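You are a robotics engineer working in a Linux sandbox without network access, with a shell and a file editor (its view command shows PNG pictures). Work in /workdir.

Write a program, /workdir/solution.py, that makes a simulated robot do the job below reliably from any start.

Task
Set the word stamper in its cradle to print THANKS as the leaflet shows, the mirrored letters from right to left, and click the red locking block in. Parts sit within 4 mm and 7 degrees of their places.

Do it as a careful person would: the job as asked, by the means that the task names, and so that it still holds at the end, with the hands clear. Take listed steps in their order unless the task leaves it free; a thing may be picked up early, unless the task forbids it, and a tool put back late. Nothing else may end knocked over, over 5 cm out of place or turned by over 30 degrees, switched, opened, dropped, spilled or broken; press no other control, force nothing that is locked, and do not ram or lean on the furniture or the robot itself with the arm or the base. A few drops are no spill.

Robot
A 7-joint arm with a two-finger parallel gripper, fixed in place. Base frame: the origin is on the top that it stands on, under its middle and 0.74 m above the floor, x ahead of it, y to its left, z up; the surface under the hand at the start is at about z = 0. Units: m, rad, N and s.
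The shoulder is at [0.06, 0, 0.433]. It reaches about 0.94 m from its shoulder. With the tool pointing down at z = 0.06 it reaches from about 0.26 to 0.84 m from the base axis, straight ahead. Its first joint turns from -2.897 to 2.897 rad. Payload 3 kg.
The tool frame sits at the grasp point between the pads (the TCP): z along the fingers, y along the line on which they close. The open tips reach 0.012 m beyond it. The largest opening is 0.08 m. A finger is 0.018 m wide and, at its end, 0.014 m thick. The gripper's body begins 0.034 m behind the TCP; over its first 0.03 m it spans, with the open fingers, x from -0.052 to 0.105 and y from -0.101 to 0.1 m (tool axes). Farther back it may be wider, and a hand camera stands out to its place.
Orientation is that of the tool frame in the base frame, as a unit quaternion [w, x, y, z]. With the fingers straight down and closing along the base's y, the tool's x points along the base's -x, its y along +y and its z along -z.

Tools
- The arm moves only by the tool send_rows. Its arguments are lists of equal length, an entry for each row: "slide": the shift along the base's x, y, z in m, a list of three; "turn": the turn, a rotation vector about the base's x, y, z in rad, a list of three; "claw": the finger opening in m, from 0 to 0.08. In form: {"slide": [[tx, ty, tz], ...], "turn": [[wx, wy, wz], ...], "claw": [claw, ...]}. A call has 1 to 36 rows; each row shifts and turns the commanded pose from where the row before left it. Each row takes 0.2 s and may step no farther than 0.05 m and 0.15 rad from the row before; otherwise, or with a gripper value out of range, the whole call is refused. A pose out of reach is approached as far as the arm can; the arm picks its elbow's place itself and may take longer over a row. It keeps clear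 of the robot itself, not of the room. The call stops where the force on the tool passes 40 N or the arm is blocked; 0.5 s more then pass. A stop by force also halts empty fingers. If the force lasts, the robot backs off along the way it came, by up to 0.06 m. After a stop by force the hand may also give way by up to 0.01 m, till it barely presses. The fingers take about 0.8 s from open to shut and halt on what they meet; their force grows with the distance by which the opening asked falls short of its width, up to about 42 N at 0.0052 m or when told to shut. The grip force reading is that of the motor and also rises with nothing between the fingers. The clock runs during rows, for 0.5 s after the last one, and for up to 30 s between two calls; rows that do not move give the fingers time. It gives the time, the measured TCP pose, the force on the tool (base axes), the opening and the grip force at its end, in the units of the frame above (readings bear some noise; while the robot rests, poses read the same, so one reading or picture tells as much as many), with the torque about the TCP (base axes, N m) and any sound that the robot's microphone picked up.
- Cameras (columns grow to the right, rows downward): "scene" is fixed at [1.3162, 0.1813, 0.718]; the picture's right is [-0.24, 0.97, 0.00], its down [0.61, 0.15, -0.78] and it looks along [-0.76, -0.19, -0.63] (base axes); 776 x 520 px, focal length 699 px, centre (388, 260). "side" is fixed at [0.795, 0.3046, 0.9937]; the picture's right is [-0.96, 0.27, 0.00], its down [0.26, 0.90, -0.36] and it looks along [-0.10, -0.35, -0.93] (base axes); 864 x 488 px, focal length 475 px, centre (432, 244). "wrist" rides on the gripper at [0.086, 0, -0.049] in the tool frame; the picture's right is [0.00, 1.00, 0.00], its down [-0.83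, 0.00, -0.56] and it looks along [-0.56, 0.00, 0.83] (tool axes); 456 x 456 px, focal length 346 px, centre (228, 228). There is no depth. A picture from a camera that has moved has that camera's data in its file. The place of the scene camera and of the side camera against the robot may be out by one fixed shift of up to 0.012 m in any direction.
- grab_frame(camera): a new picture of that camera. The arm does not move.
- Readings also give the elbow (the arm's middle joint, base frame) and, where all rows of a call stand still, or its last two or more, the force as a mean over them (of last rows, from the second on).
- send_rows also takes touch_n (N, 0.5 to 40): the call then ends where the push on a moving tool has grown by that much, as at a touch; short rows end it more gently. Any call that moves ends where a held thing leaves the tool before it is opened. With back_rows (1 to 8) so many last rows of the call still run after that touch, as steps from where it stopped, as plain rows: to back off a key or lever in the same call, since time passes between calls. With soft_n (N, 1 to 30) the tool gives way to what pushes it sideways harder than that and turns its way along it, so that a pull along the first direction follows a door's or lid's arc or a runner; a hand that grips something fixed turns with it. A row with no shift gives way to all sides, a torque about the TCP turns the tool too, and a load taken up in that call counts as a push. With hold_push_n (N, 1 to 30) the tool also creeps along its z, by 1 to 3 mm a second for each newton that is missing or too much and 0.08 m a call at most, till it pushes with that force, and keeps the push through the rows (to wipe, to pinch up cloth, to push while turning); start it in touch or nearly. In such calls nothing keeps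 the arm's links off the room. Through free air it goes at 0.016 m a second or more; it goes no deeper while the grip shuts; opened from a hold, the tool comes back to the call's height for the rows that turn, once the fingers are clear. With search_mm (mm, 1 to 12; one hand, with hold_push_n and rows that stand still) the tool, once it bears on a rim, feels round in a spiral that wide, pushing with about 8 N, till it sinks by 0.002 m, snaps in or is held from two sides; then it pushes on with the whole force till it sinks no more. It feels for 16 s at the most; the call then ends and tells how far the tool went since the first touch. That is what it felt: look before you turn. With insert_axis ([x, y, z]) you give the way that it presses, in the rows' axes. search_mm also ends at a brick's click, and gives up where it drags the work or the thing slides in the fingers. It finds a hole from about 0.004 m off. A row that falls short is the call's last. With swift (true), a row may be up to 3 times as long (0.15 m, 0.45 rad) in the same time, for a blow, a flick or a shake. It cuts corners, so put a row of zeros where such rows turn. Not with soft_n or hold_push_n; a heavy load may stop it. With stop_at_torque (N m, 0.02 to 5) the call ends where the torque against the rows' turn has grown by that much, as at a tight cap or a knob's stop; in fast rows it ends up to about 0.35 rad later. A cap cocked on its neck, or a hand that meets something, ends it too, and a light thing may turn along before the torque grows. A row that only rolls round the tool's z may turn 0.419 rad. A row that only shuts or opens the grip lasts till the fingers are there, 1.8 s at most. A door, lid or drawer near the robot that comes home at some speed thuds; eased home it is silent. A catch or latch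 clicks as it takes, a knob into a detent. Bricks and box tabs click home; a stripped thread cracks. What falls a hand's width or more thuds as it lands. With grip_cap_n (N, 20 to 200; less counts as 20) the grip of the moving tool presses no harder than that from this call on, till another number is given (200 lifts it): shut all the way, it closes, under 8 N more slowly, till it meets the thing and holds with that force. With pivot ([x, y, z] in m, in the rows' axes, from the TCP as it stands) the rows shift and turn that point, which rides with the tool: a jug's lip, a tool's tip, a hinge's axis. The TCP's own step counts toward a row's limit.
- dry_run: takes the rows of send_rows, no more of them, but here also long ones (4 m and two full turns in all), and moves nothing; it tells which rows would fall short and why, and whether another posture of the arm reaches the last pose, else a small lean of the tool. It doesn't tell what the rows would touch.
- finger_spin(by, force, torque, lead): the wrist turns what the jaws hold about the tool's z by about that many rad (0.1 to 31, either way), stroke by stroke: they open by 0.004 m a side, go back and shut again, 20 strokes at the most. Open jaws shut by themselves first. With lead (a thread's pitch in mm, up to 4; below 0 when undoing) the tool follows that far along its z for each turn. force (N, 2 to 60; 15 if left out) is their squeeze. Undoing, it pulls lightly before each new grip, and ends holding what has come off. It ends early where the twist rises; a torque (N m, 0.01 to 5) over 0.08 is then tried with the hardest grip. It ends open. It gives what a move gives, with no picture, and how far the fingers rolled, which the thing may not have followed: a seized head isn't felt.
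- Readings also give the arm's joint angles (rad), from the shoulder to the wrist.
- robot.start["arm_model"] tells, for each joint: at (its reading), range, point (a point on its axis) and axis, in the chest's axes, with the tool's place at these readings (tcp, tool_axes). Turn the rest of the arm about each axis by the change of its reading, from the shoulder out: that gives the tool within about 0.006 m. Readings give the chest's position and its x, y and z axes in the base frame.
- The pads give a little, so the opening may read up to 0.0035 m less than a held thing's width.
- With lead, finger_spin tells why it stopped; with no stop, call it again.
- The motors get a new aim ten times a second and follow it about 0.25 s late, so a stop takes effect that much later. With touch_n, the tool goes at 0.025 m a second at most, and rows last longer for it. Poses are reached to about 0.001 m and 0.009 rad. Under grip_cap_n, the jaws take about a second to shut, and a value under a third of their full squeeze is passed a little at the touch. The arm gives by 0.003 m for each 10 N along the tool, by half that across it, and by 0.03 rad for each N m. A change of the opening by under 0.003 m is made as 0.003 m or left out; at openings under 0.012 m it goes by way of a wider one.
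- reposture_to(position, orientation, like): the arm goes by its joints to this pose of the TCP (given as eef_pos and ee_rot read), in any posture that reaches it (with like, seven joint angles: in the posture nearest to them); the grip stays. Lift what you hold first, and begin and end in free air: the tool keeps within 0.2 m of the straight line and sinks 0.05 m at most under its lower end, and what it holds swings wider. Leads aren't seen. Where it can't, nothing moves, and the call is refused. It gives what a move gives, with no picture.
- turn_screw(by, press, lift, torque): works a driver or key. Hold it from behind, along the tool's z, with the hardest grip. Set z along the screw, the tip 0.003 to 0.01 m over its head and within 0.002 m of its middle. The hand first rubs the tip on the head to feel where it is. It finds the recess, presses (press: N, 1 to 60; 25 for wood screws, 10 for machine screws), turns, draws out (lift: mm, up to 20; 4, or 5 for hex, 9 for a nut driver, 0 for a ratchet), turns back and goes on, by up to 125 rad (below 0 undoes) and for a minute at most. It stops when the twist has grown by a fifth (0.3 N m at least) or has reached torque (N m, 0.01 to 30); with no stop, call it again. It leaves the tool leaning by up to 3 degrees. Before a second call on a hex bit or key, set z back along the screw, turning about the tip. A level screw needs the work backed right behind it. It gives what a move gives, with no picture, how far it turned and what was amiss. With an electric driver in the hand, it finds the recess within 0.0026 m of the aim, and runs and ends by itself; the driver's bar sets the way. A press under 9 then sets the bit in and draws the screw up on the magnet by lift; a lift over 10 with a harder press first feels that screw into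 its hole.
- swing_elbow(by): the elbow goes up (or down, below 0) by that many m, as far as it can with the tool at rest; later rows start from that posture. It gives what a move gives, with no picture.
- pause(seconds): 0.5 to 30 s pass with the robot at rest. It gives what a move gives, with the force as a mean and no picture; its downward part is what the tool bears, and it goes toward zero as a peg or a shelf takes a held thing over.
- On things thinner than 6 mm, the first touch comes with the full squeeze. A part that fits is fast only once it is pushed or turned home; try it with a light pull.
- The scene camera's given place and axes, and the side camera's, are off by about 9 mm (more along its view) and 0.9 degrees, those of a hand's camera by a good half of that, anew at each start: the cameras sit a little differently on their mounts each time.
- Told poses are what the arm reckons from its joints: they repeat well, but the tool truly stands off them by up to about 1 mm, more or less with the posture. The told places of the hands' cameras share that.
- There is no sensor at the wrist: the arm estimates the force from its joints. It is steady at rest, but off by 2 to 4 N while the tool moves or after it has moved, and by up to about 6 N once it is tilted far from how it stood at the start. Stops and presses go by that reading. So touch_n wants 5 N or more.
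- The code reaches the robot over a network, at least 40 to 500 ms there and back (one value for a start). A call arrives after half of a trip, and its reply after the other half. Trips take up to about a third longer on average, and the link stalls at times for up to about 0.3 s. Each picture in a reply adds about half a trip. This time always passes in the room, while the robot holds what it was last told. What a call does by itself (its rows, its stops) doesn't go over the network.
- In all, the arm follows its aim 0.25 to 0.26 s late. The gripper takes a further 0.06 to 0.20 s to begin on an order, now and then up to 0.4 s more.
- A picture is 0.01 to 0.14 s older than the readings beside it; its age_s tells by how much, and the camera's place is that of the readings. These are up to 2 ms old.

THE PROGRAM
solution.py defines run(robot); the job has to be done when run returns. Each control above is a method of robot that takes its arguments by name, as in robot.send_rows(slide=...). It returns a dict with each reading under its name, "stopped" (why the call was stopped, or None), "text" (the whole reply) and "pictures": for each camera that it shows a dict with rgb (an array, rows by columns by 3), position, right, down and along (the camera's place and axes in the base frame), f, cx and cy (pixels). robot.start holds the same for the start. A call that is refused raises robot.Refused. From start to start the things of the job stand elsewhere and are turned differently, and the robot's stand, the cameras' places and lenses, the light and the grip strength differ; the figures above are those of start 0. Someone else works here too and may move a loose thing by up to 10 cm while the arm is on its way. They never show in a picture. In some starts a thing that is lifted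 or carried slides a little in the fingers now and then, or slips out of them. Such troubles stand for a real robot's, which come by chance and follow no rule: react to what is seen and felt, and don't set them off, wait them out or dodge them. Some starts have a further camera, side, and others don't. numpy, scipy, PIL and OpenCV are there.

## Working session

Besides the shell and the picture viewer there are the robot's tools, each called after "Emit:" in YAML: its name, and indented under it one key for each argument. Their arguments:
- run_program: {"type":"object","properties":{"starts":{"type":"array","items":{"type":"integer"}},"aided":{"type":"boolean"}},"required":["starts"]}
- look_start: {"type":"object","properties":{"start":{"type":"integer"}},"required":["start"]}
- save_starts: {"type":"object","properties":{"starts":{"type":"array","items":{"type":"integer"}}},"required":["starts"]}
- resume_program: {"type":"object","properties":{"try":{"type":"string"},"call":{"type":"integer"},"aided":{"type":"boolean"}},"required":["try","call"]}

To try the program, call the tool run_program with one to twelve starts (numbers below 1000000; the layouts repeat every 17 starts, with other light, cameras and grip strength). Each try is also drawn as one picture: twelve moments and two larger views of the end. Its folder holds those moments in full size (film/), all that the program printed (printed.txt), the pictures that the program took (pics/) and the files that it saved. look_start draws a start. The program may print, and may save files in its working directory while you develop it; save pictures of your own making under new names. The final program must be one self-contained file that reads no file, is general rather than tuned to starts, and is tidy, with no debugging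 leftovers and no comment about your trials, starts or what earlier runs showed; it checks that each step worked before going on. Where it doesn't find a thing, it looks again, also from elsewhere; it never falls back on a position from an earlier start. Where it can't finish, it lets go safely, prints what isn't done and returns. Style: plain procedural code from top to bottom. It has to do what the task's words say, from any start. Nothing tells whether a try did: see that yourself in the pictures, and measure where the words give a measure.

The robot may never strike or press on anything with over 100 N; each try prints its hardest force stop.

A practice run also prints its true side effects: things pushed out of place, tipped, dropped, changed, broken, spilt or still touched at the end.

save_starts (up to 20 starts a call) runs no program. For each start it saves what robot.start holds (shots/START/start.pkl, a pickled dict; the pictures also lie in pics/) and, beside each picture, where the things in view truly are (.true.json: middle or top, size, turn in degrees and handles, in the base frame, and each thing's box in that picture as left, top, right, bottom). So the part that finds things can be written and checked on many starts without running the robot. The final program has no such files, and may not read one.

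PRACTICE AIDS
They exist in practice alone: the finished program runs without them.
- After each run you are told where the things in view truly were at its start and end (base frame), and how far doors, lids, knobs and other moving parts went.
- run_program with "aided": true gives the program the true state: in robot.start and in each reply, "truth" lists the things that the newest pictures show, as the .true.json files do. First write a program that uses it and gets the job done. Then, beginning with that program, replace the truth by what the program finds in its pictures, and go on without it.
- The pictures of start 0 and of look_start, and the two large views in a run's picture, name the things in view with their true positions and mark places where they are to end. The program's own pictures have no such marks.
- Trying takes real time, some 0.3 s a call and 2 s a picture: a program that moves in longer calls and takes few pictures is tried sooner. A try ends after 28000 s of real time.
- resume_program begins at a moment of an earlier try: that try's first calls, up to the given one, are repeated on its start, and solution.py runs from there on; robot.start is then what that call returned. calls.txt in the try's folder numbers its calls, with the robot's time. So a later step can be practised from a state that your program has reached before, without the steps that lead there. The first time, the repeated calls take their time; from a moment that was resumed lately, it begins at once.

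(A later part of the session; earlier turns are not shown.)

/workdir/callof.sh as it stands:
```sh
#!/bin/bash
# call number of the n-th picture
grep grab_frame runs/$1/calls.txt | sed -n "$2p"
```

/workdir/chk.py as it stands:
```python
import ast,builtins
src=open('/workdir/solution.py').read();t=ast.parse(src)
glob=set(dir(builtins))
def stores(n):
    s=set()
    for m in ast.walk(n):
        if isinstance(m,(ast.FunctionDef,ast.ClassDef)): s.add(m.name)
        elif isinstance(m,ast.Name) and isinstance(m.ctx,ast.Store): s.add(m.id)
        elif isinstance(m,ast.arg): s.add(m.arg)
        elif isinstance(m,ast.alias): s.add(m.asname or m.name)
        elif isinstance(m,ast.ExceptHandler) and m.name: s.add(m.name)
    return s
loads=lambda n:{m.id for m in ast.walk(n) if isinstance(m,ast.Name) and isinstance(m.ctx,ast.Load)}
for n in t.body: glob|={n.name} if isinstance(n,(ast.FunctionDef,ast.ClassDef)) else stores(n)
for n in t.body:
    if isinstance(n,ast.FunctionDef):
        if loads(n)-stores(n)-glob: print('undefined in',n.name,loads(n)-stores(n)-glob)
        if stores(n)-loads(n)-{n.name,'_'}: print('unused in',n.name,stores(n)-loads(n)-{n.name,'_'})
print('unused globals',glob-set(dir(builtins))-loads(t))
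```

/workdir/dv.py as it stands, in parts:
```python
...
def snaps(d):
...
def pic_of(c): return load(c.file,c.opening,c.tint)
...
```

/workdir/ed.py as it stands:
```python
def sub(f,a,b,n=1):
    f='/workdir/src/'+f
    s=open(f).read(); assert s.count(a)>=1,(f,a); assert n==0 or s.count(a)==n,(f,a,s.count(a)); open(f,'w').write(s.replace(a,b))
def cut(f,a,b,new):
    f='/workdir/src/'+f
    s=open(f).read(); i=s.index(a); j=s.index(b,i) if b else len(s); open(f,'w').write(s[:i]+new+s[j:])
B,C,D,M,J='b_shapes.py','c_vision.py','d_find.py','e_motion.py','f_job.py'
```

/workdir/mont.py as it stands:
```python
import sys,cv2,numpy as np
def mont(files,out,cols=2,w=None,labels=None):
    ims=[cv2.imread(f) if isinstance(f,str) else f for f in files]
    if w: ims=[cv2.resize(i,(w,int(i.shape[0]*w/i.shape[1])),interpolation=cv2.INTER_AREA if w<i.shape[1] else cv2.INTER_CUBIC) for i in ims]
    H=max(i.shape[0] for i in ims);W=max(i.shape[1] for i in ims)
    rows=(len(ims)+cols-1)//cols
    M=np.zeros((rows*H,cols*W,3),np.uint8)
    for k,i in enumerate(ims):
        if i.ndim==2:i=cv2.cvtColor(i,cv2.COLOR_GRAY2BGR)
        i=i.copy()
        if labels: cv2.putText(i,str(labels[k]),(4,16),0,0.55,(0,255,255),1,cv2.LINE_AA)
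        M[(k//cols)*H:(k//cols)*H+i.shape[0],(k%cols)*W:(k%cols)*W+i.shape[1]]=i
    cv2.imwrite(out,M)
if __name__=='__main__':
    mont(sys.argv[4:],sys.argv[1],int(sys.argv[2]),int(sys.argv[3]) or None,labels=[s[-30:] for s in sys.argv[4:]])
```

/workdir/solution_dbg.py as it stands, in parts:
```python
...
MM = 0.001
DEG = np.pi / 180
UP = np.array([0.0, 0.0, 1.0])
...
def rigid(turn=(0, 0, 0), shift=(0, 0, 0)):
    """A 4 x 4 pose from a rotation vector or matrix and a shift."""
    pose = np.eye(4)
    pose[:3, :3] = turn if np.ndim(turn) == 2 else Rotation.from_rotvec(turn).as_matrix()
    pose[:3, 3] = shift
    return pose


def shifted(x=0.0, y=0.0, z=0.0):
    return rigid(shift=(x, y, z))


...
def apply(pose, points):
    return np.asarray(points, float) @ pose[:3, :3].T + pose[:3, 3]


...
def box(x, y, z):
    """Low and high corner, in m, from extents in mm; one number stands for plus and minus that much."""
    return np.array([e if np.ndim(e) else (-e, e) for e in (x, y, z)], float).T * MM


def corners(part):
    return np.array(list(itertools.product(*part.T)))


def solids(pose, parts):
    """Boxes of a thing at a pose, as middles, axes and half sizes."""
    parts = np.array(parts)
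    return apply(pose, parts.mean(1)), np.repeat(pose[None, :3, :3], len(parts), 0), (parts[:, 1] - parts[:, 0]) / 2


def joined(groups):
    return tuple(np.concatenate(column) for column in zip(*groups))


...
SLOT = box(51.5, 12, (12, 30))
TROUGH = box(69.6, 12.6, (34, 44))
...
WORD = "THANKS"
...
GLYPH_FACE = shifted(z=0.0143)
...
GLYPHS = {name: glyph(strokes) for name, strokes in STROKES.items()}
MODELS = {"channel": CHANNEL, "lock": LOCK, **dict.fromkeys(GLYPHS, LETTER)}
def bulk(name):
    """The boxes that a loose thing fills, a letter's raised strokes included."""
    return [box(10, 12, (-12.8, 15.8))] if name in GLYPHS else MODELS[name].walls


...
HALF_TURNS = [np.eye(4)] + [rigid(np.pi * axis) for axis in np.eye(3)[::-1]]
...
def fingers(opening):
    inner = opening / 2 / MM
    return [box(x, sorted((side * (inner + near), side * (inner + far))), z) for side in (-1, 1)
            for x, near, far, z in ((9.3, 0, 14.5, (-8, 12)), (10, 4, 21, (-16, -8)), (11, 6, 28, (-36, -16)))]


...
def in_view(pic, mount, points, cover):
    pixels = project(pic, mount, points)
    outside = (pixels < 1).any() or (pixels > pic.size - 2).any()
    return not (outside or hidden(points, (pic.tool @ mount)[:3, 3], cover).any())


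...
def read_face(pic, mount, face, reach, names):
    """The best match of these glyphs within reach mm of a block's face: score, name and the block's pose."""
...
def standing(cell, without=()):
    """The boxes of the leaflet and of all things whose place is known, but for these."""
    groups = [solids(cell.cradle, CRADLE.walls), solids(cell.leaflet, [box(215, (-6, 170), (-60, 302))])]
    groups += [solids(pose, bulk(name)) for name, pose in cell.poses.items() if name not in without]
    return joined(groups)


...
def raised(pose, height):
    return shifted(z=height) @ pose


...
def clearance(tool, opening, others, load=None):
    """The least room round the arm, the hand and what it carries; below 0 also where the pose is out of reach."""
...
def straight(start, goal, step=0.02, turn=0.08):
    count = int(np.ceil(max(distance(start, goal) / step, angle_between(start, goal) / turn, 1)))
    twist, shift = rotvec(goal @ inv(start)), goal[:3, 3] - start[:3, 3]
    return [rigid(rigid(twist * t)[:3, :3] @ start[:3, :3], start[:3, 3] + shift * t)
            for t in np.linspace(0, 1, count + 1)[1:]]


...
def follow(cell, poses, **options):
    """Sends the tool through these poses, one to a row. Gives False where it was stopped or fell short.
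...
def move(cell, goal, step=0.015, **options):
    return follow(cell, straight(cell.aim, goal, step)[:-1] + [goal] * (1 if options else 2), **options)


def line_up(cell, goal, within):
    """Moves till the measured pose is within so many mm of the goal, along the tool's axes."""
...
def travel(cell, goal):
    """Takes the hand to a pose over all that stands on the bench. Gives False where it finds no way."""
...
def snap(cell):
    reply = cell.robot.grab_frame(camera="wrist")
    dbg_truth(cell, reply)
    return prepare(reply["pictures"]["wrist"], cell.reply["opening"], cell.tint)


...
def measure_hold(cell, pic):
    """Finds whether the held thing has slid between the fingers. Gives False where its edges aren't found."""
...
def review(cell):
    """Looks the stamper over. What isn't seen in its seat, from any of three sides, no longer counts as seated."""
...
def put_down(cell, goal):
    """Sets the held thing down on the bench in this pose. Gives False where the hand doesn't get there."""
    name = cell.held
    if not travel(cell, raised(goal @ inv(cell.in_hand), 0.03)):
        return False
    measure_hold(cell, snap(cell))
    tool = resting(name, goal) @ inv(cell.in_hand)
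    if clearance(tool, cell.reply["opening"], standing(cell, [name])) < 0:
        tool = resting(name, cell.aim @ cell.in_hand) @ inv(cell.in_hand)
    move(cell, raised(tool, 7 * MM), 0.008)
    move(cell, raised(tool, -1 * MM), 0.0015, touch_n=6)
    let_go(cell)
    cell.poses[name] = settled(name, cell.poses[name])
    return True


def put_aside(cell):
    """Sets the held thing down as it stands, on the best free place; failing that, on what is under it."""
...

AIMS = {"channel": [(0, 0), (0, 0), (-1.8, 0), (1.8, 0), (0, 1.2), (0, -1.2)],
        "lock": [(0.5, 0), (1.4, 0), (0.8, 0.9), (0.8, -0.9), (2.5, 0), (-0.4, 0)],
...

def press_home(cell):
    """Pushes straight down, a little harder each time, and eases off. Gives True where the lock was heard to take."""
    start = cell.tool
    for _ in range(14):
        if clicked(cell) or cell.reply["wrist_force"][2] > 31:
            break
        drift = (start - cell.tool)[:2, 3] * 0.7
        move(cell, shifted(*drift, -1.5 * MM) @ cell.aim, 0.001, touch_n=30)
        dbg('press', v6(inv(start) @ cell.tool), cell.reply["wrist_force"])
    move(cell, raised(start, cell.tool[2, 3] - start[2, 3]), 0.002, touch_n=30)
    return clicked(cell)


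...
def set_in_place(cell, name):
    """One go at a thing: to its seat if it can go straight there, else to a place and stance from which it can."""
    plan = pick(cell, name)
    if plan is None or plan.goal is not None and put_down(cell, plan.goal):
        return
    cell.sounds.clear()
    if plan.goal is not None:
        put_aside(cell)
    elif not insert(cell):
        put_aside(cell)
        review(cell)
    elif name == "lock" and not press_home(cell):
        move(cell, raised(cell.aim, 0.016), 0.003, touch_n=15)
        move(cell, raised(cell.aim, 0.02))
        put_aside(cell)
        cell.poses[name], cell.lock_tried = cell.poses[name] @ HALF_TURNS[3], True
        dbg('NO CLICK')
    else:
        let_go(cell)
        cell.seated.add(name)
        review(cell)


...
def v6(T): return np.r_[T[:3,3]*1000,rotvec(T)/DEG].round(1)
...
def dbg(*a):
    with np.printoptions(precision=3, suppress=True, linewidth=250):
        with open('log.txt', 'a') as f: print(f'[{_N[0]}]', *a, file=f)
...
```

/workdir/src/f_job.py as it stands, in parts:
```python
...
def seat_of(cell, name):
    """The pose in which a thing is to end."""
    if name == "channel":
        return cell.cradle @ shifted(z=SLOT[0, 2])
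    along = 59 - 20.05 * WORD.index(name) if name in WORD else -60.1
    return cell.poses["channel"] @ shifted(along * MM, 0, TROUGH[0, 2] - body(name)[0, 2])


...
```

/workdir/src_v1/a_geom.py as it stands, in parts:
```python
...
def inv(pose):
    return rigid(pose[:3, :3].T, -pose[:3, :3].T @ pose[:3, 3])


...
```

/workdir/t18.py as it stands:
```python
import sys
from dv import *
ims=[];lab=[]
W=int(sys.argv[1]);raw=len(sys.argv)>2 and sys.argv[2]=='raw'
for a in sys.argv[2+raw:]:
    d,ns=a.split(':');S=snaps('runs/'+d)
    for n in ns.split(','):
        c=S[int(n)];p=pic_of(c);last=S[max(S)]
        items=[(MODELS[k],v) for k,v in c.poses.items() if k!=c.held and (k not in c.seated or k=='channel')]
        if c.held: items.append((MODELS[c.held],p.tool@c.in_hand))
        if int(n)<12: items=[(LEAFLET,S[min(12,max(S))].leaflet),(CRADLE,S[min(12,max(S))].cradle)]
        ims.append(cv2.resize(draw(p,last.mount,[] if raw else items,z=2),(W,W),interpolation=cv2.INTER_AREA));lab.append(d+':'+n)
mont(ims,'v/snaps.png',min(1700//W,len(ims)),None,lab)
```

View /workdir/start0/pics/000_side.png

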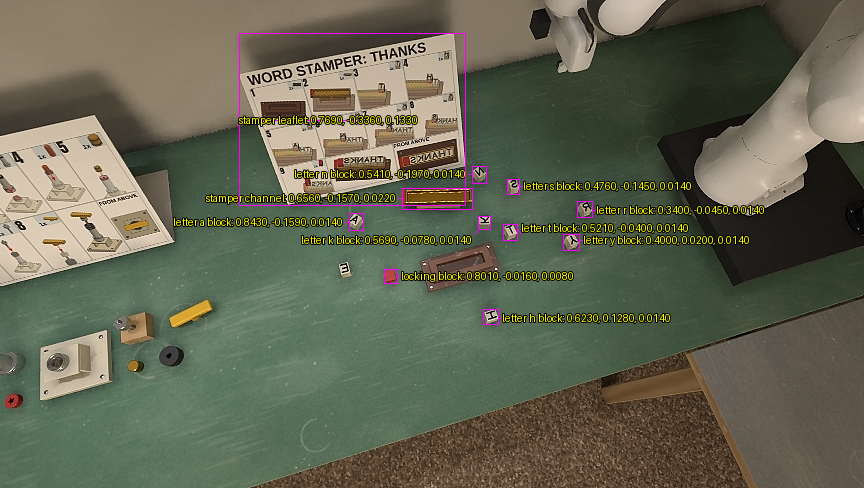

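```bash
cd /workdir && cat dv.py | head -70; grep -H " DROP" runs/01[1-4]*/log.txt | cut -c1-170; for d in runs/014*; do echo $d $(grep -c " plan " $d/log.txt) $(grep -m1 " mount" $d/log.txt | sed 's/.*cradle//' | cut -c1-50); done; grep -h "slid?" runs/01[34]*/log.txt | head -40
```

```text
import glob,json,pickle,sys,time
def dbg(*a): print(*a)
for _f in sorted(glob.glob('/workdir/src/[a-e]_*.py')): exec(compile(open(_f).read(),_f,'exec'))
from mont import mont
np.set_printoptions(precision=2,suppress=True,linewidth=170)
def load(f,opening=0.08,tint=None):
    d=json.load(open(f.replace('.png','.json'))); d['rgb']=cv2.imread(f)[:,:,::-1].copy(); p=prepare(d,opening,tint); p.file=f; p.rgb=d['rgb']; return p
def v6(T): return np.r_[T[:3,3]*1000,rotvec(T)/DEG]
def draw(pic,mount,items,z=2,cover=None):
    im=cv2.resize(np.uint8(pic.rgb[:,:,::-1]),None,fx=z,fy=z,interpolation=cv2.INTER_CUBIC)
    for model,pose in items:
        eye=(pic.tool@mount)[:3,3];P=apply(pose,model.points)[::2]
        ok=~hidden(P,eye,solids(pose,model.walls))
        for u in project(pic,mount,P[ok]):
            if np.abs(u).max()<2000: cv2.circle(im,tuple((((u+.5)*z-.5)*16).astype(int)),10,(255,0,255),-1,cv2.LINE_AA,4)
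    return im
def tpose(t):
    c=t['centre'];return flat(c[0],c[1],t['yaw']*DEG)

def loadrun(d):
    F=sorted(glob.glob(d+'/pics/*wrist.png'))[1:];t=load(F[0]).tint
    return [load(f,tint=t) for f in F]
def tname(n): return 'lock' if 'locking' in n else 'channel' if 'channel' in n else n.split()[1].upper() if n.startswith('letter') else None
def tthing(t):
    n=tname(t['name']);o=tpose(t)
    return o@(rigid((0,np.pi/2,0),(0,0,.008)) if n=='lock' else shifted(.004) if n=='channel' else shifted(z=.0128))
def snaps(d):
    S=[json.loads(l) for l in open(d+'/snaps.jsonl')];F=sorted(glob.glob(d+'/pics/*wrist.png'),key=lambda f:int(f.split('/')[-1].split('_')[0]));F=F[len(F)-len(S):]
    t=load(F[0]).tint;out={}
    for s,f in zip(S,F):
        c=SimpleNamespace(**s);c.mount=np.array(c.mount);c.tint=t;c.file=f;c.seated=set(c.seated);c.poses={k:np.array(v) for k,v in c.poses.items()}
        for k in ('cradle','leaflet','in_hand'):
            if getattr(c,k) is not None: setattr(c,k,np.array(getattr(c,k)))
        out[s['n']]=c
    return out
def pic_of(c): return load(c.file,c.opening,c.tint)
def bgr(p): return np.ascontiguousarray(p.rgb[:,:,::-1])
runs/012_start4/log.txt:[49] DROP K [ 586.7  109.2   90.2   67.  -166.8    0.2] 283.8 0.0 stopped in row 8: the held thing left the tool; the commande
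runs/012_start4/log.txt:[111] DROP lock [693.9   8.9 119.9 157.4 -87.3  -0.2] 713.9 0.0 stopped in row 27: the held thing left the tool; the command
runs/012_start4/log.txt:[115] DROP lock [ 696.6   99.5   89.7   38.8 -159.5    2.3] 746.3 0.0 stopped in row 23: the held thing left the tool; the command
runs/012_start4/log.txt:[148] DROP lock [ 678.9   37.9  118.   125.7 -128.5    0.4] 1004.6 0.0 stopped in row 20: the held thing left the tool; the command
runs/013_start4/log.txt:[92] DROP lock [647.5 115.   90.2 142.1 -48.8  -1.4] 624.6 0.0 stopped in row 14: the held thing left the tool; the command
runs/013_start4/log.txt:[102] DROP lock [ 682.    43.8  115.2 -164.6   72.7    0.4] 701.3 0.0 stopped in row 11: the held thing left the tool; the command
runs/013_start4/log.txt:[134] DROP lock [ 636.4  113.5  114.8   21.2 -178.7    0.4] 964.0 0.0 stopped in row 5: the held thing left the tool; the commande
runs/013_start5/log.txt:[31] DROP H [ 508.   231.8  114.9 -138.   115.2    0.2] 177.5 0.0 stopped in row 4: the held thing left the tool; the commande
runs/013_start5/log.txt:[65] DROP K [539.4 278.2 114.3 154.3 -92.7   0.2] 400.0 0.0 stopped in row 4: the held thing left the tool; the commande
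runs/014_start10/log.txt:[66] DROP S [ 543.7  372.9  109.7 -172.1  -52.5   -0. ] 500.4 0.0 stopped in row 20: the held thing left the tool; the command
runs/014_start10/log.txt:[78] DROP S [503.4 411.9 102.3 179.6   9.7  -0.2] 600.8 0.0 stopped in row 13: the held thing left the tool; the command
runs/014_start5/log.txt:[45] DROP K [546.8 367.6 115.1 179.   15.1   0. ] 317.5 0.0 stopped in row 17: the held thing left the tool; the command
runs/014_start5/log.txt:[58] DROP K [395.  485.   31.8 145.2 -46.3  64.3] 418.6 0.0 stopped in row 3: the held thing left the tool; the commande
runs/014_start6/log.txt:[14] DROP channel [778.4  15.8  90.8 116.1 137.5   0.2] 71.8 0.0 stopped in row 4: the held thing left the tool; the commande
runs/014_start6/log.txt:[54] DROP K [ 439.7  -27.2   41.7   66.1 -167.4    0.5] 396.8 0.0 stopped in row 4: the held thing left the tool; the commande
runs/014_start8/log.txt:[48] DROP N [ 579.9 -126.2  114.7   77.3 -162.4   -0.7] 322.3 0.0 stopped in row 11: the held thing left the tool; the command
runs/014_start8/log.txt:[84] DROP lock [673.4   8.2  90.1 -21.  178.6  -0.4] 585.3 0.0 stopped in row 12: the held thing left the tool; the command
runs/014_start8/log.txt:[103] DROP lock [ 648.6   74.    36.2   11.7 -179.5   -0. ] 734.1 0.0 stopped in row 4: the force on the tool passed its limit at 
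runs/014_start8/log.txt:[127] DROP lock [ 646.8   74.9   89.7 -101.8  148.3    0.5] 926.3 0.0 stopped in row 8: the held thing left the tool; the commande
runs/014_start8/log.txt:[157] DROP S [ 699.6  -52.9  101.4  143.8 -108.2    0. ] 1122.0 0.0 stopped in row 24: the held thing left the tool; the command
runs/014_start8/log.txt:[172] DROP lock [ 655.6   18.   115.6   98.5 -150.4   -0.2] 1219.5 0.0 stopped in row 16: the held thing left the tool; the command
runs/014_start8/log.txt:[188] DROP lock [653.   75.   60.3 170.8  10.2 -49.2] 1350.1 0.0 stopped in row 26: the held thing left the tool; the command
runs/014_start8/log.txt:[198] DROP lock [661.2  80.2  90.  147.5 -41.5 -11.7] 1423.3 0.0 stopped in row 14: the held thing left the tool; the command
runs/014_start10 21 [ 527.9 322.2 0.7 0.1 -0.2 -134.9] 11 0.
runs/014_start11 16 [ 549.1 -94.6 0.3 -0.2 -0.3 -180. ] 11 0.
runs/014_start5 20 [ 526.1 393.6 -0.6 0.2 -0.2 -134.9] 11 0.
runs/014_start6 14 [ 649.1 -94.6 -0.6 -0.3 -0.2 -180. ] 11 0.
runs/014_start7 19 [ 357. -490.9 1. 0.3 0. 135. ] 11 0.
runs/014_start8 38 [ 600.3 -94.6 -0.2 0.1 -0.2 -179.9] 11 0.
[25]    slid? 0.74 [ 0.1 -0.1 -0.1  0.  -0.1 -0. ]
[26]    slid? 0.75 [ 0.3 -0.1 -0.2  0.  -0.2 -0. ]
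[49]    slid? 0.77 [ 0.  -0.  -0.  -0.   0.1  0. ]
[50]    slid? 0.76 [ 0.3 -0.  -0.2 -0.  -0.1  0. ]
[61]    slid? 0.78 [ 0.1  0.  -0.3 -0.   2.8  0. ]
[65]    slid? 0.72 [ 0.  -0.2 -0.1  0.   1.  -0. ]
[75]    slid? 0.65 [ 2.9  0.  -3.2 -0.  -2.2  0. ]
[79]    slid? 0.78 [-0.9  0.   0.3 -0.   3.5  0. ]
[83]    slid? 0.67 [ 3.3 -0.  -3.4 -0.  -7.1  0. ]
[87]    slid? 0.75 [ 0.6 -0.1 -0.4 -0.  -0.6 -0. ]
[88]    slid? 0.73 [ 0.2 -0.2 -0.  -0.  -0.1  0. ]
[21]    slid? 0.88 [-0.  -0.   5.6 -0.   3.7  0. ]
[33]    slid? 0.9 [ 0.   0.1  3.1 -0.   1.8  0. ]
[43]    slid? 0.83 [-0.5  0.   2.5 -0.   1.7  0. ]
[79]    slid? 0.86 [-0.7 -0.1 -0.1 -0.   2.6  0. ]
[80]    slid? 0.86 [-0.8 -0.1 -0.  -0.   3.4  0. ]
[81]    slid? 0.75 [-1.3 -0.   0.4 -0.  -0.9  0. ]
[85]    slid? 0.55 [-0.6 -0.1  0.5 -0.   2.4 -0. ]
[99]    slid? 0.58 [ 2.3 -0.1 -2.5 -0.  -8.3 -0. ]
[113]    slid? 0.65 [-0.6 -0.   0.5 -0.   1.2  0. ]
[118]    slid? 0.88 [-0.  -0.  -1.3  0.   9.2 -0. ]
[119]    slid? 0.8 [-1.4  0.1  0.4 -0.   1.1  0. ]
[123]    slid? 0.53 [ 2.4 -0.  -2.6 -0.  -8.4 -0. ]
[143]    slid? 0.8 [-0.  -0.1  0.2 -0.  -0.6 -0. ]
[15]    slid? 0.63 [ 0.1  0.1  0.1  0.  -0.1 -0. ]
[16]    slid? 0.62 [-0.5  0.3  1.3  0.1  0.8 -0.2]
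[26]    slid? 0.86 [-0.1 -0.1  1.4 -0.   0.5  0. ]
[37]    slid? 0.87 [-0.7  0.1  2.1  0.   2.2 -0. ]
[48]    slid? 0.8 [-0.1 -0.1  0.1 -0.   0.1  0. ]
[56]    slid? 0.76 [ 0.   0.   0.1  0.  -0.  -0. ]
[61]    slid? 0.8 [ 0.1 -0.1 -0.  -0.   0.2  0. ]
[21]    slid? 0.75 [-0.1  0.   0.1 -0.   0.1  0. ]
[25]    slid? 0.7 [-0.2  0.   0.1  0.   0.1 -0. ]
[26]    slid? 0.7 [-0.1  0.   0.1 -0.   0.  -0. ]
[31]    slid? 0.72 [ 0. -0. -0. -0. -0.  0.]
[35]    slid? 0.68 [-0.1  0.   0.  -0.  -0.2 -0. ]
[36]    slid? 0.69 [ 0.1  0.  -0.1 -0.  -0.1  0. ]
[41]    slid? 0.76 [-0.1 -0.   0.1 -0.  -0.1  0. ]
[42]    slid? 0.71 [-0.2 -0.   0.1 -0.   0.3  0. ]
[71]    slid? 0.74 [ 0.4  0.  -0.3  0.   0.9  0. ]
```

```bash
cd /workdir && grep -h -E "^\[1[2-9]\]|^\[2[0-4]\]" runs/014_start7/log.txt | grep -v -E "plan|elbow|->" | cut -c1-150 | head -50; grep -h -E "down|home" runs/01[34]*/log.txt | grep -E "^\[1[3-9]\]" | cut -c1-100; python t18.py 560 raw 014_start7:14,15,16
```

```text
[12]    line [ 0.1 -0.1  0.2 -0.1 -0.   0.1]
[13] track channel 0.7 [-0.5  0.   0.   0.   0.   0. ]
[13] track channel 0.69 [ 0.4 -0.   0.   0.   0.  -0. ]
[13] grip channel 0.0328 28.3 [0.9, 0.4, 4.3] [ 0.9  0.1  0.9 -0.1  0.  -0. ]
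[14] learn channel [np.float64(0.73), np.float64(0.73)] [-0.73]
[15] hold channel 0.9 [ 0.   0.   0.1 -0.   0.1  0. ]
[15] seat cradle 0.75 [ 0.1  0.6 -0.   0.  -0.   0.1]
[16] hold channel 0.89 [ 0.   0.   0.  -0.   0.1  0. ]
[16] seat cradle 0.65 [ 0.2  0.7  0.  -0.  -0.  -0.2]
[16]    line [-0.3  0.5 -0.2  0.1  0.2 -0.5]
[16]    line [-0.3  0.4 -0.5  0.   0.1  0. ]
[16] short stopped in row 7: the force on the tool changed by as much as was aske [ -0.5  -0.  -10.4   0.1  -0.1  -0.1] [-0.5, 0.2, -0.1] [-1.105, 0.7
[16] down False [-0.5  0.1 12.4  0.1  0.1  0.1] [-0.5, 0.2, -0.1]
[16] short stopped in row 6: the force on the tool changed by as much as was aske [  0.1  -0.3 -12.6  -0.1   0.1  -0. ] [0.6, 0.7, 0.3] [-1.103, 0.764
[16] home False [-0.3  0.2 11.8  0.  -0.1  0.1] [0.6, 0.7, 0.3]
[17] hold channel 0.19 [-0.1 -0.1  0.1 -0.   0.1 -0.1]
[17]    slid? 0.74 [-1.7  0.1  0.2  0.   6.1  0.1]
[17] seat cradle 0.67 [ 0.  -0.7  0.   0.  -0.   0.1]
[18] hold channel 0.75 [-0. -0. -0.  0. -0.  0.]
[18]    slid? 0.75 [-0.  -0.  -0.1  0.  -0.1  0. ]
[18] seat cradle 0.54 [-0.2  0.5  0.  -0.  -0.   0.1]
[18]    line [ 0.4  0.6 -0.4 -0.1 -0.1  0.1]
[18]    line [ 0.5 -0.3  0.7 -0.   0.   0.2]
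[18] short stopped in row 4: the force on the tool changed by as much as was aske [ -1.7  -0.3 -14.6  -0.1  -0.1   0.1] [0.9, -0.3, 1.3] [-1.129, 0.74
[18] down False [-0.2  0.2 16.7 -0.1  0.1 -0.1] [0.9, -0.3, 1.3]
[19] hold channel 0.73 [-0.   0.  -0.1  0.   0.  -0. ]
[19]    slid? 0.73 [-0.1 -0.   0.   0.   0.2  0. ]
[19] seat cradle 0.65 [-0.3 -0.4 -0.   0.   0.  -0.1]
[20] hold channel 0.73 [-0.   0.  -0.1  0.   0.1 -0. ]
[20]    slid? 0.74 [-0.1 -0.   0.   0.   0.2  0. ]
[20] seat cradle 0.56 [ 0.5  0.8 -0.  -0.  -0.  -0.3]
[20]    line [-0.2 -0.6 -0.5 -0.   0.  -0.2]
[20]    line [ 0.1 -0.3 -0.  -0.   0.  -0.2]
[20] down True [-3.3 -0.4  1.5 -0.   0.2 -0.1] [1.7, -2.3, 0.8]
[20] home True [-3.3 -0.5 -0.1  0.   0.1 -0.1] [1.7, -2.3, 1.3]
[21] seat cradle 0.92 [-0.4 -0.8 -0.   0.  -0.   0.3]
[21] seat channel 0.79 True [ 3.7  0.1 -0.6  0.1 -0.1  0.2]
[21]    seated channel True [ 0.8  0.3 -0.7  0.1  0.  -0.2]
[22]    line [-0.5  0.1  0.1  0.  -0.1  0.2]
[23] track T 0.78 [-0.  -0.8  0.   0.  -0.  -0. ]
[23] track T 0.85 [0.  0.8 0.  0.  0.  0.1]
[23] grip T 0.0194 27.8 [-0.9, 1.5, 2.5] [-0.2 -0.3  0.1  0.  -0.1  0.2]
[24] learn T [np.float64(0.72), np.float64(0.72)] [-0.737]
[16] down True [ 0.1 -0.4  2.9 -0.2 -0.1  0.2] [1.3, 0.9, -1.4]
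[16] home True [-0.1 -0.5  0.7 -0.2  0.   0.2] [-0.1, -0.1, 0.8]
[16] down True [ 0.1  0.1  2.3  0.   0.  -0.4] [0.4, 1.5, -1.7]
[16] home True [ 0.1  0.2  0.3  0.   0.  -0.4] [-0.1, 1.2, -0.6]
[16] down True [-0.6 -0.7  3.1  0.   0.3  0.2] [2.7, -1.6, 2.8]
[16] home True [-0.6 -0.6  0.  -0.1  0.1  0.2] [3.2, -1.1, 2.4]
[15] down True [-0.2  0.5  1.9  0.1 -0.   0.1] [0.7, 1.0, -3.7]
[15] home True [-0.7  0.6 -0.   0.1 -0.   0.1] [0.3, 1.5, -2.5]
[16] down True [-0.4 -0.2  1.5  0.  -0.  -0. ] [1.7, -0.3, -2.1]
[16] home True [-0.2 -0.2 -0.1  0.  -0.  -0. ] [0.6, -0.3, -1.9]
[16] down True [ 0.4  0.4  1.7  0.2 -0.1  0.1] [-0.6, -0.6, -0.1]
[16] home True [ 0.3  0.4  0.5  0.2 -0.2  0.1] [-1.0, -1.1, 1.8]
[16] down False [-0.5  0.1 12.4  0.1  0.1  0.1] [-0.5, 0.2, -0.1]
[16] home False [-0.3  0.2 11.8  0.  -0.1  0.1] [0.6, 0.7, 0.3]
[18] down False [-0.2  0.2 16.7 -0.1  0.1 -0.1] [0.9, -0.3, 1.3]
[16] down False [-1.  -0.4  5.4 -0.1  0.3  0.1] [-0.3, -0.9, 0.5]
[16] home False [-0.6 -0.3  5.5 -0.1  0.3  0.1] [-0.3, -1.1, 0.0]
[18] down True [ 0.   0.3  1.5  0.  -0.2 -0. ] [-0.7, -2.5, 1.6]
[18] home True [-0.3  0.3  0.   0.  -0.1 -0. ] [-1.3, -1.2, 7.0]
```

View /workdir/v/snaps.png

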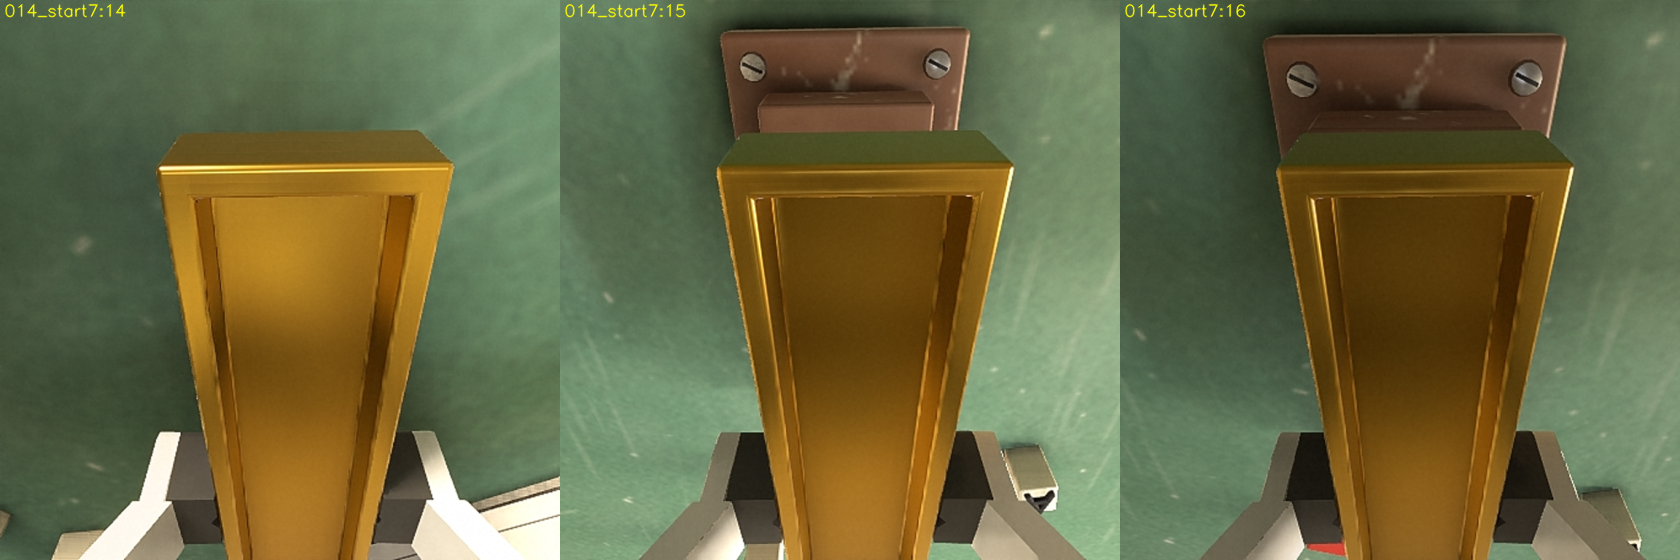

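```bash
cd /workdir && cat > t28.py <<'E'
from dv import *
exec(open('src/f_job.py').read())
for d in sorted(glob.glob('runs/014*')):
    S=snaps(d);out=''
    for n,c in S.items():
        if c.held=='lock' and 'channel' in c.seated:
            p=pic_of(c);loc=(inv(seat_of(c,'lock'))@p.tool@c.in_hand)[:3,3]/MM
            if np.hypot(*loc[:2])>8: continue
            seat=seat_of(c,'S');face=apply(seat@GLYPH_FACE,corners(box(8,10,0)))
            vis=in_view(p,c.mount,face,joined([solids(p.tool@c.in_hand,bulk('lock')),solids(p.tool,fingers(p.opening))]))
            sc,nm,pose=read_face(p,c.mount,seat@GLYPH_FACE,5,GLYPHS)
            out+=f" {n}:z{loc[2]:.0f},{int(vis)},{nm}{sc:.2f}"
    print(d,out)
E
python t28.py; python t18.py 420 raw 014_start7:83,84,85,86 
```

```text
runs/014_start10  105:z43,0,E0.26 106:z16,0,S0.57 107:z41,0,R0.37 108:z16,0,S0.49 109:z41,0,R0.37 110:z16,0,S0.42 111:z41,0,R0.35 112:z16,0,S0.48 129:z42,0,E0.33 130:z16,0,T0.46
runs/014_start11  85:z42,0,R0.41 86:z16,0,S0.44
runs/014_start5  94:z40,0,K0.33 95:z15,0,S0.49 96:z40,0,R0.37 97:z16,0,E0.46 98:z41,0,T0.35 99:z15,0,S0.45 100:z41,0,R0.38 101:z15,0,T0.45 102:z40,0,R0.37 103:z16,0,E0.46 120:z40,0,K0.33 121:z40,0,K0.35 122:z40,0,K0.36 123:z40,0,K0.30 124:z40,0,K0.34 125:z40,0,K0.33 126:z40,0,K0.32
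runs/014_start6  85:z41,0,K0.32 86:z15,0,S0.49
runs/014_start7  83:z41,0,K0.26 84:z16,0,T0.43 85:z41,0,R0.38 86:z16,0,T0.46 87:z40,0,R0.39 88:z16,0,S0.46 89:z41,0,R0.39 90:z15,0,S0.44 91:z40,0,R0.39 92:z16,0,E0.43 93:z41,0,T0.46 94:z16,0,E0.45 111:z41,0,N0.27 112:z16,0,T0.43
runs/014_start8  93:z40,0,E0.32 94:z16,0,S0.41 118:z41,0,K0.36 119:z16,0,S0.47 136:z40,0,K0.31 137:z41,0,K0.34 138:z16,0,E0.46 139:z41,0,R0.36 140:z15,0,S0.49 141:z41,0,R0.40 142:z16,0,S0.49 143:z40,0,R0.37 144:z16,0,S0.49 145:z40,0,K0.36 146:z41,0,K0.37 181:z41,0,K0.33 182:z16,0,S0.42 183:z41,0,R0.36 184:z15,0,S0.50 207:z41,0,K0.33 208:z16,0,S0.47
```

View /workdir/v/snaps.png

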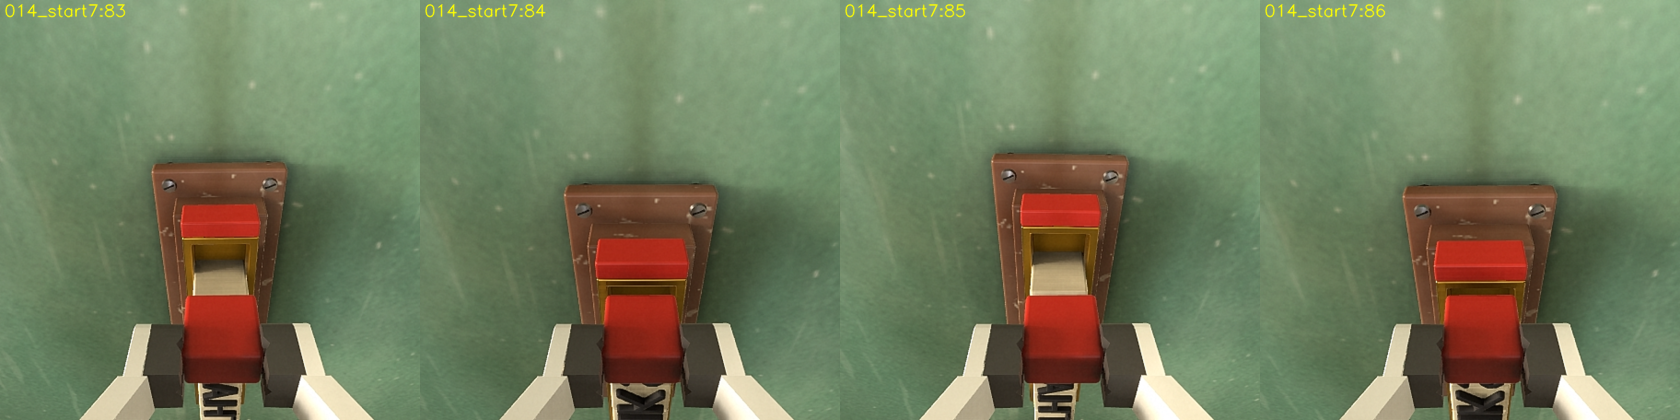

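```bash
cd /workdir && rm -rf src_v3 && cp -r src src_v3 && cat > e1.py <<'E'
from ed import *
cut(J,'AIMS = {"channel"','def press_home','''# Ways into the seats: how far a thing's leading lower corner is from its seated place, along and across the stamper,
# and how high over the rim (mm); then the thing's roll and pitch about that corner (degrees). The channel and the lock
# go in edge first and are levelled against the walls; a letter comes down apart from its neighbour and slides up to it.
WAYS_IN = {
    "channel": [(-2.5, 1.2, 2.5, 9, 2.5), (-2.5, 1.2, -2.8, 9, 2.5), (1.5, 1.2, -2.8, 9, 2.5), (1.5, 1.2, -2.8, 9, 0),
                (0.3, -0.9, -2.8, 9, 0), (0.3, -0.9, -2.8, 0, 0), (0, -0.1, -6, 0, 0), (0, 0, -16, 0, 0)],
    "lock": [(0.2, 1, 2.5, 10, 0), (0.2, 1, -2.8, 10, 0), (0.2, -0.8, -2.8, 10, 0), (0.2, -0.8, -2.8, 0, 0), (0.2, 0, -8, 0, 0)],
    **dict.fromkeys(WORD, [(-4.5, 0, 2.5, 0, 0), (-4.5, 0, -8, 0, 0), (0.8, 0, -8, 0, 0)])}
RETRIES = {"channel": [(0, 0), (-2, 0), (2, 0), (0, 1), (0, -1)],
           "lock": [(1, 0), (0.5, -0.7), (2, 0), (0.5, 0.7), (-0.8, 0)],
           **dict.fromkeys(WORD, [(0, 0), (-1, 0.9), (-1, -0.9)])}


def rim_height(name):
    return np.ptp((SLOT if name == "channel" else TROUGH)[:, 2])


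def tool_at(cell, along, across, height, roll=0.0, pitch=0.0):
    """The tool's pose for the held thing at a point of its way in."""
    low, high = MODELS[cell.held].parts[0]
    corner = np.array([high[0], low[1], low[2]])
    place = corner + np.array([along, across, height]) * MM + rim_height(cell.held) * UP
    tilt = rigid((0, pitch * DEG, 0), place) @ rigid((roll * DEG, 0, 0))
    return seat_of(cell, cell.held) @ tilt @ shifted(*-corner) @ inv(cell.in_hand)


def off_seat(cell):
    """How far the held thing is from its seat, along the seat's axes."""
    return (inv(seat_of(cell, cell.held)) @ cell.tool @ cell.in_hand)[:3, 3]


def in_sight(cell):
    """Measures the held thing and its seat in one picture. Gives False where either isn't as expected."""
    pic = snap(cell)
    return measure_hold(cell, pic) and (measure_cradle if cell.held == "channel" else measure_channel)(cell, pic)


def enter(cell, way):
    """Takes the held thing along a way in and down to the floor of its seat. Gives True where it gets there."""
    stops = [tool_at(cell, *point) for point in way]
    if min(clearance(stop, cell.reply["opening"], standing(cell, cell.seated | {cell.held})) for stop in stops) < 0:
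        stops = [tool_at(cell, 0, 0, height) for _, _, height, _, _ in way]
    line_up(cell, stops[0], (0.6, 0.45, 1.0))
    follow(cell, [pose for a, b in zip(stops, stops[1:]) for pose in straight(a, b, 1.6 * MM, 0.03) + [b]], touch_n=9)
    dbg('down', cell.reply["stopped"] is None, v6(inv(seat_of(cell, cell.held)) @ cell.tool @ cell.in_hand), cell.reply["wrist_force"])
    if off_seat(cell)[2] > rim_height(cell.held) - 4.5 * MM:
        return False
    move(cell, raised(cell.aim, -off_seat(cell)[2] - 0.8 * MM), 0.001, touch_n=7)
    dbg('home', cell.reply["stopped"] is None, v6(inv(seat_of(cell, cell.held)) @ cell.tool @ cell.in_hand), cell.reply["wrist_force"])
    return off_seat(cell)[2] < 3 * MM


def lift_out(cell):
    """Takes the held thing up from its seat; a block first goes back from its neighbour, which it would drag along."""
    for back in () if cell.held == "channel" else (2.2 * MM, 1.5 * MM):
        if off_seat(cell)[0] > -3.5 * MM:
            move(cell, shifted(*seat_of(cell, cell.held)[:3, 0] * -(back + off_seat(cell)[0])) @ cell.aim, 0.0012, touch_n=8)
    move(cell, raised(cell.aim, rim_height(cell.held) + 0.03 - off_seat(cell)[2]), 0.004)


def insert(cell):
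    """Puts the held thing in its seat by sight, with its aim shifted a little at each retry. Gives True where it is in."""
    apart = 0 if cell.held == "channel" else -4.5
    for along, across in [(0, 0)] + RETRIES[cell.held]:
        if not (travel(cell, tool_at(cell, apart, 0, 30)) and in_sight(cell)):
            return False
        if move(cell, tool_at(cell, apart, 0, 5), 0.004, touch_n=8) and in_sight(cell):
            if enter(cell, np.array(WAYS_IN[cell.held]) + (along, across, 0, 0, 0)):
                return True
        lift_out(cell)
    return False


''')
sub(J,'''        move(cell, raised(cell.aim, 0.016), 0.003, touch_n=15)
        move(cell, raised(cell.aim, 0.02))
        put_aside(cell)
        cell.poses[name], cell.lock_tried = cell.poses[name] @ HALF_TURNS[3], True
''','''        lift_out(cell)
        put_aside(cell)
        cell.poses[name], cell.lock_tried = cell.poses[name] @ HALF_TURNS[3], True
        review(cell)
''')
sub(J,'''    move(cell, raised(tool, 7 * MM), 0.008)
    move(cell, raised(tool, -1 * MM), 0.0015, touch_n=6)
''','''    if move(cell, raised(tool, 7 * MM), 0.004, touch_n=8):
        move(cell, raised(tool, -1 * MM), 0.0015, touch_n=6)
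''')
E
python e1.py && python build.py && python chk.py; ./callof.sh 014_start7 13; ./callof.sh 014_start7 83; cat build.py
```

```text
1531 lines
unused in blobs {'count'}
unused in shifting_grips {'cell'}
unused in dbg_drop {'cell'}
unused globals {'run', '_LOG', 'time'}
41 61.0 s grab_frame
397 613.2 s grab_frame
import glob,sys,re
s=''.join(open(f).read() for f in sorted(glob.glob('/workdir/src/[a-z]_*.py')))
if 'final' in sys.argv:
    s=''.join(l for l in s.splitlines(True) if not l.strip().startswith('dbg'))
    assert 'dbg' not in s
else: s+=open('/workdir/dbg.py').read()
compile(s,'solution.py','exec')
open('/workdir/solution.py','w').write(s);print(len(s.splitlines()),'lines')
```

```bash
cd /workdir && cat > e1.py <<'E'
from ed import *
sub(J,'''    if min(clearance(stop, cell.reply["opening"], standing(cell, cell.seated | {cell.held})) for stop in stops) < 0:
        stops = [tool_at(cell, 0, 0, height) for _, _, height, _, _ in way]
''','')
E
python e1.py && python build.py
```

```text
1529 lines
```

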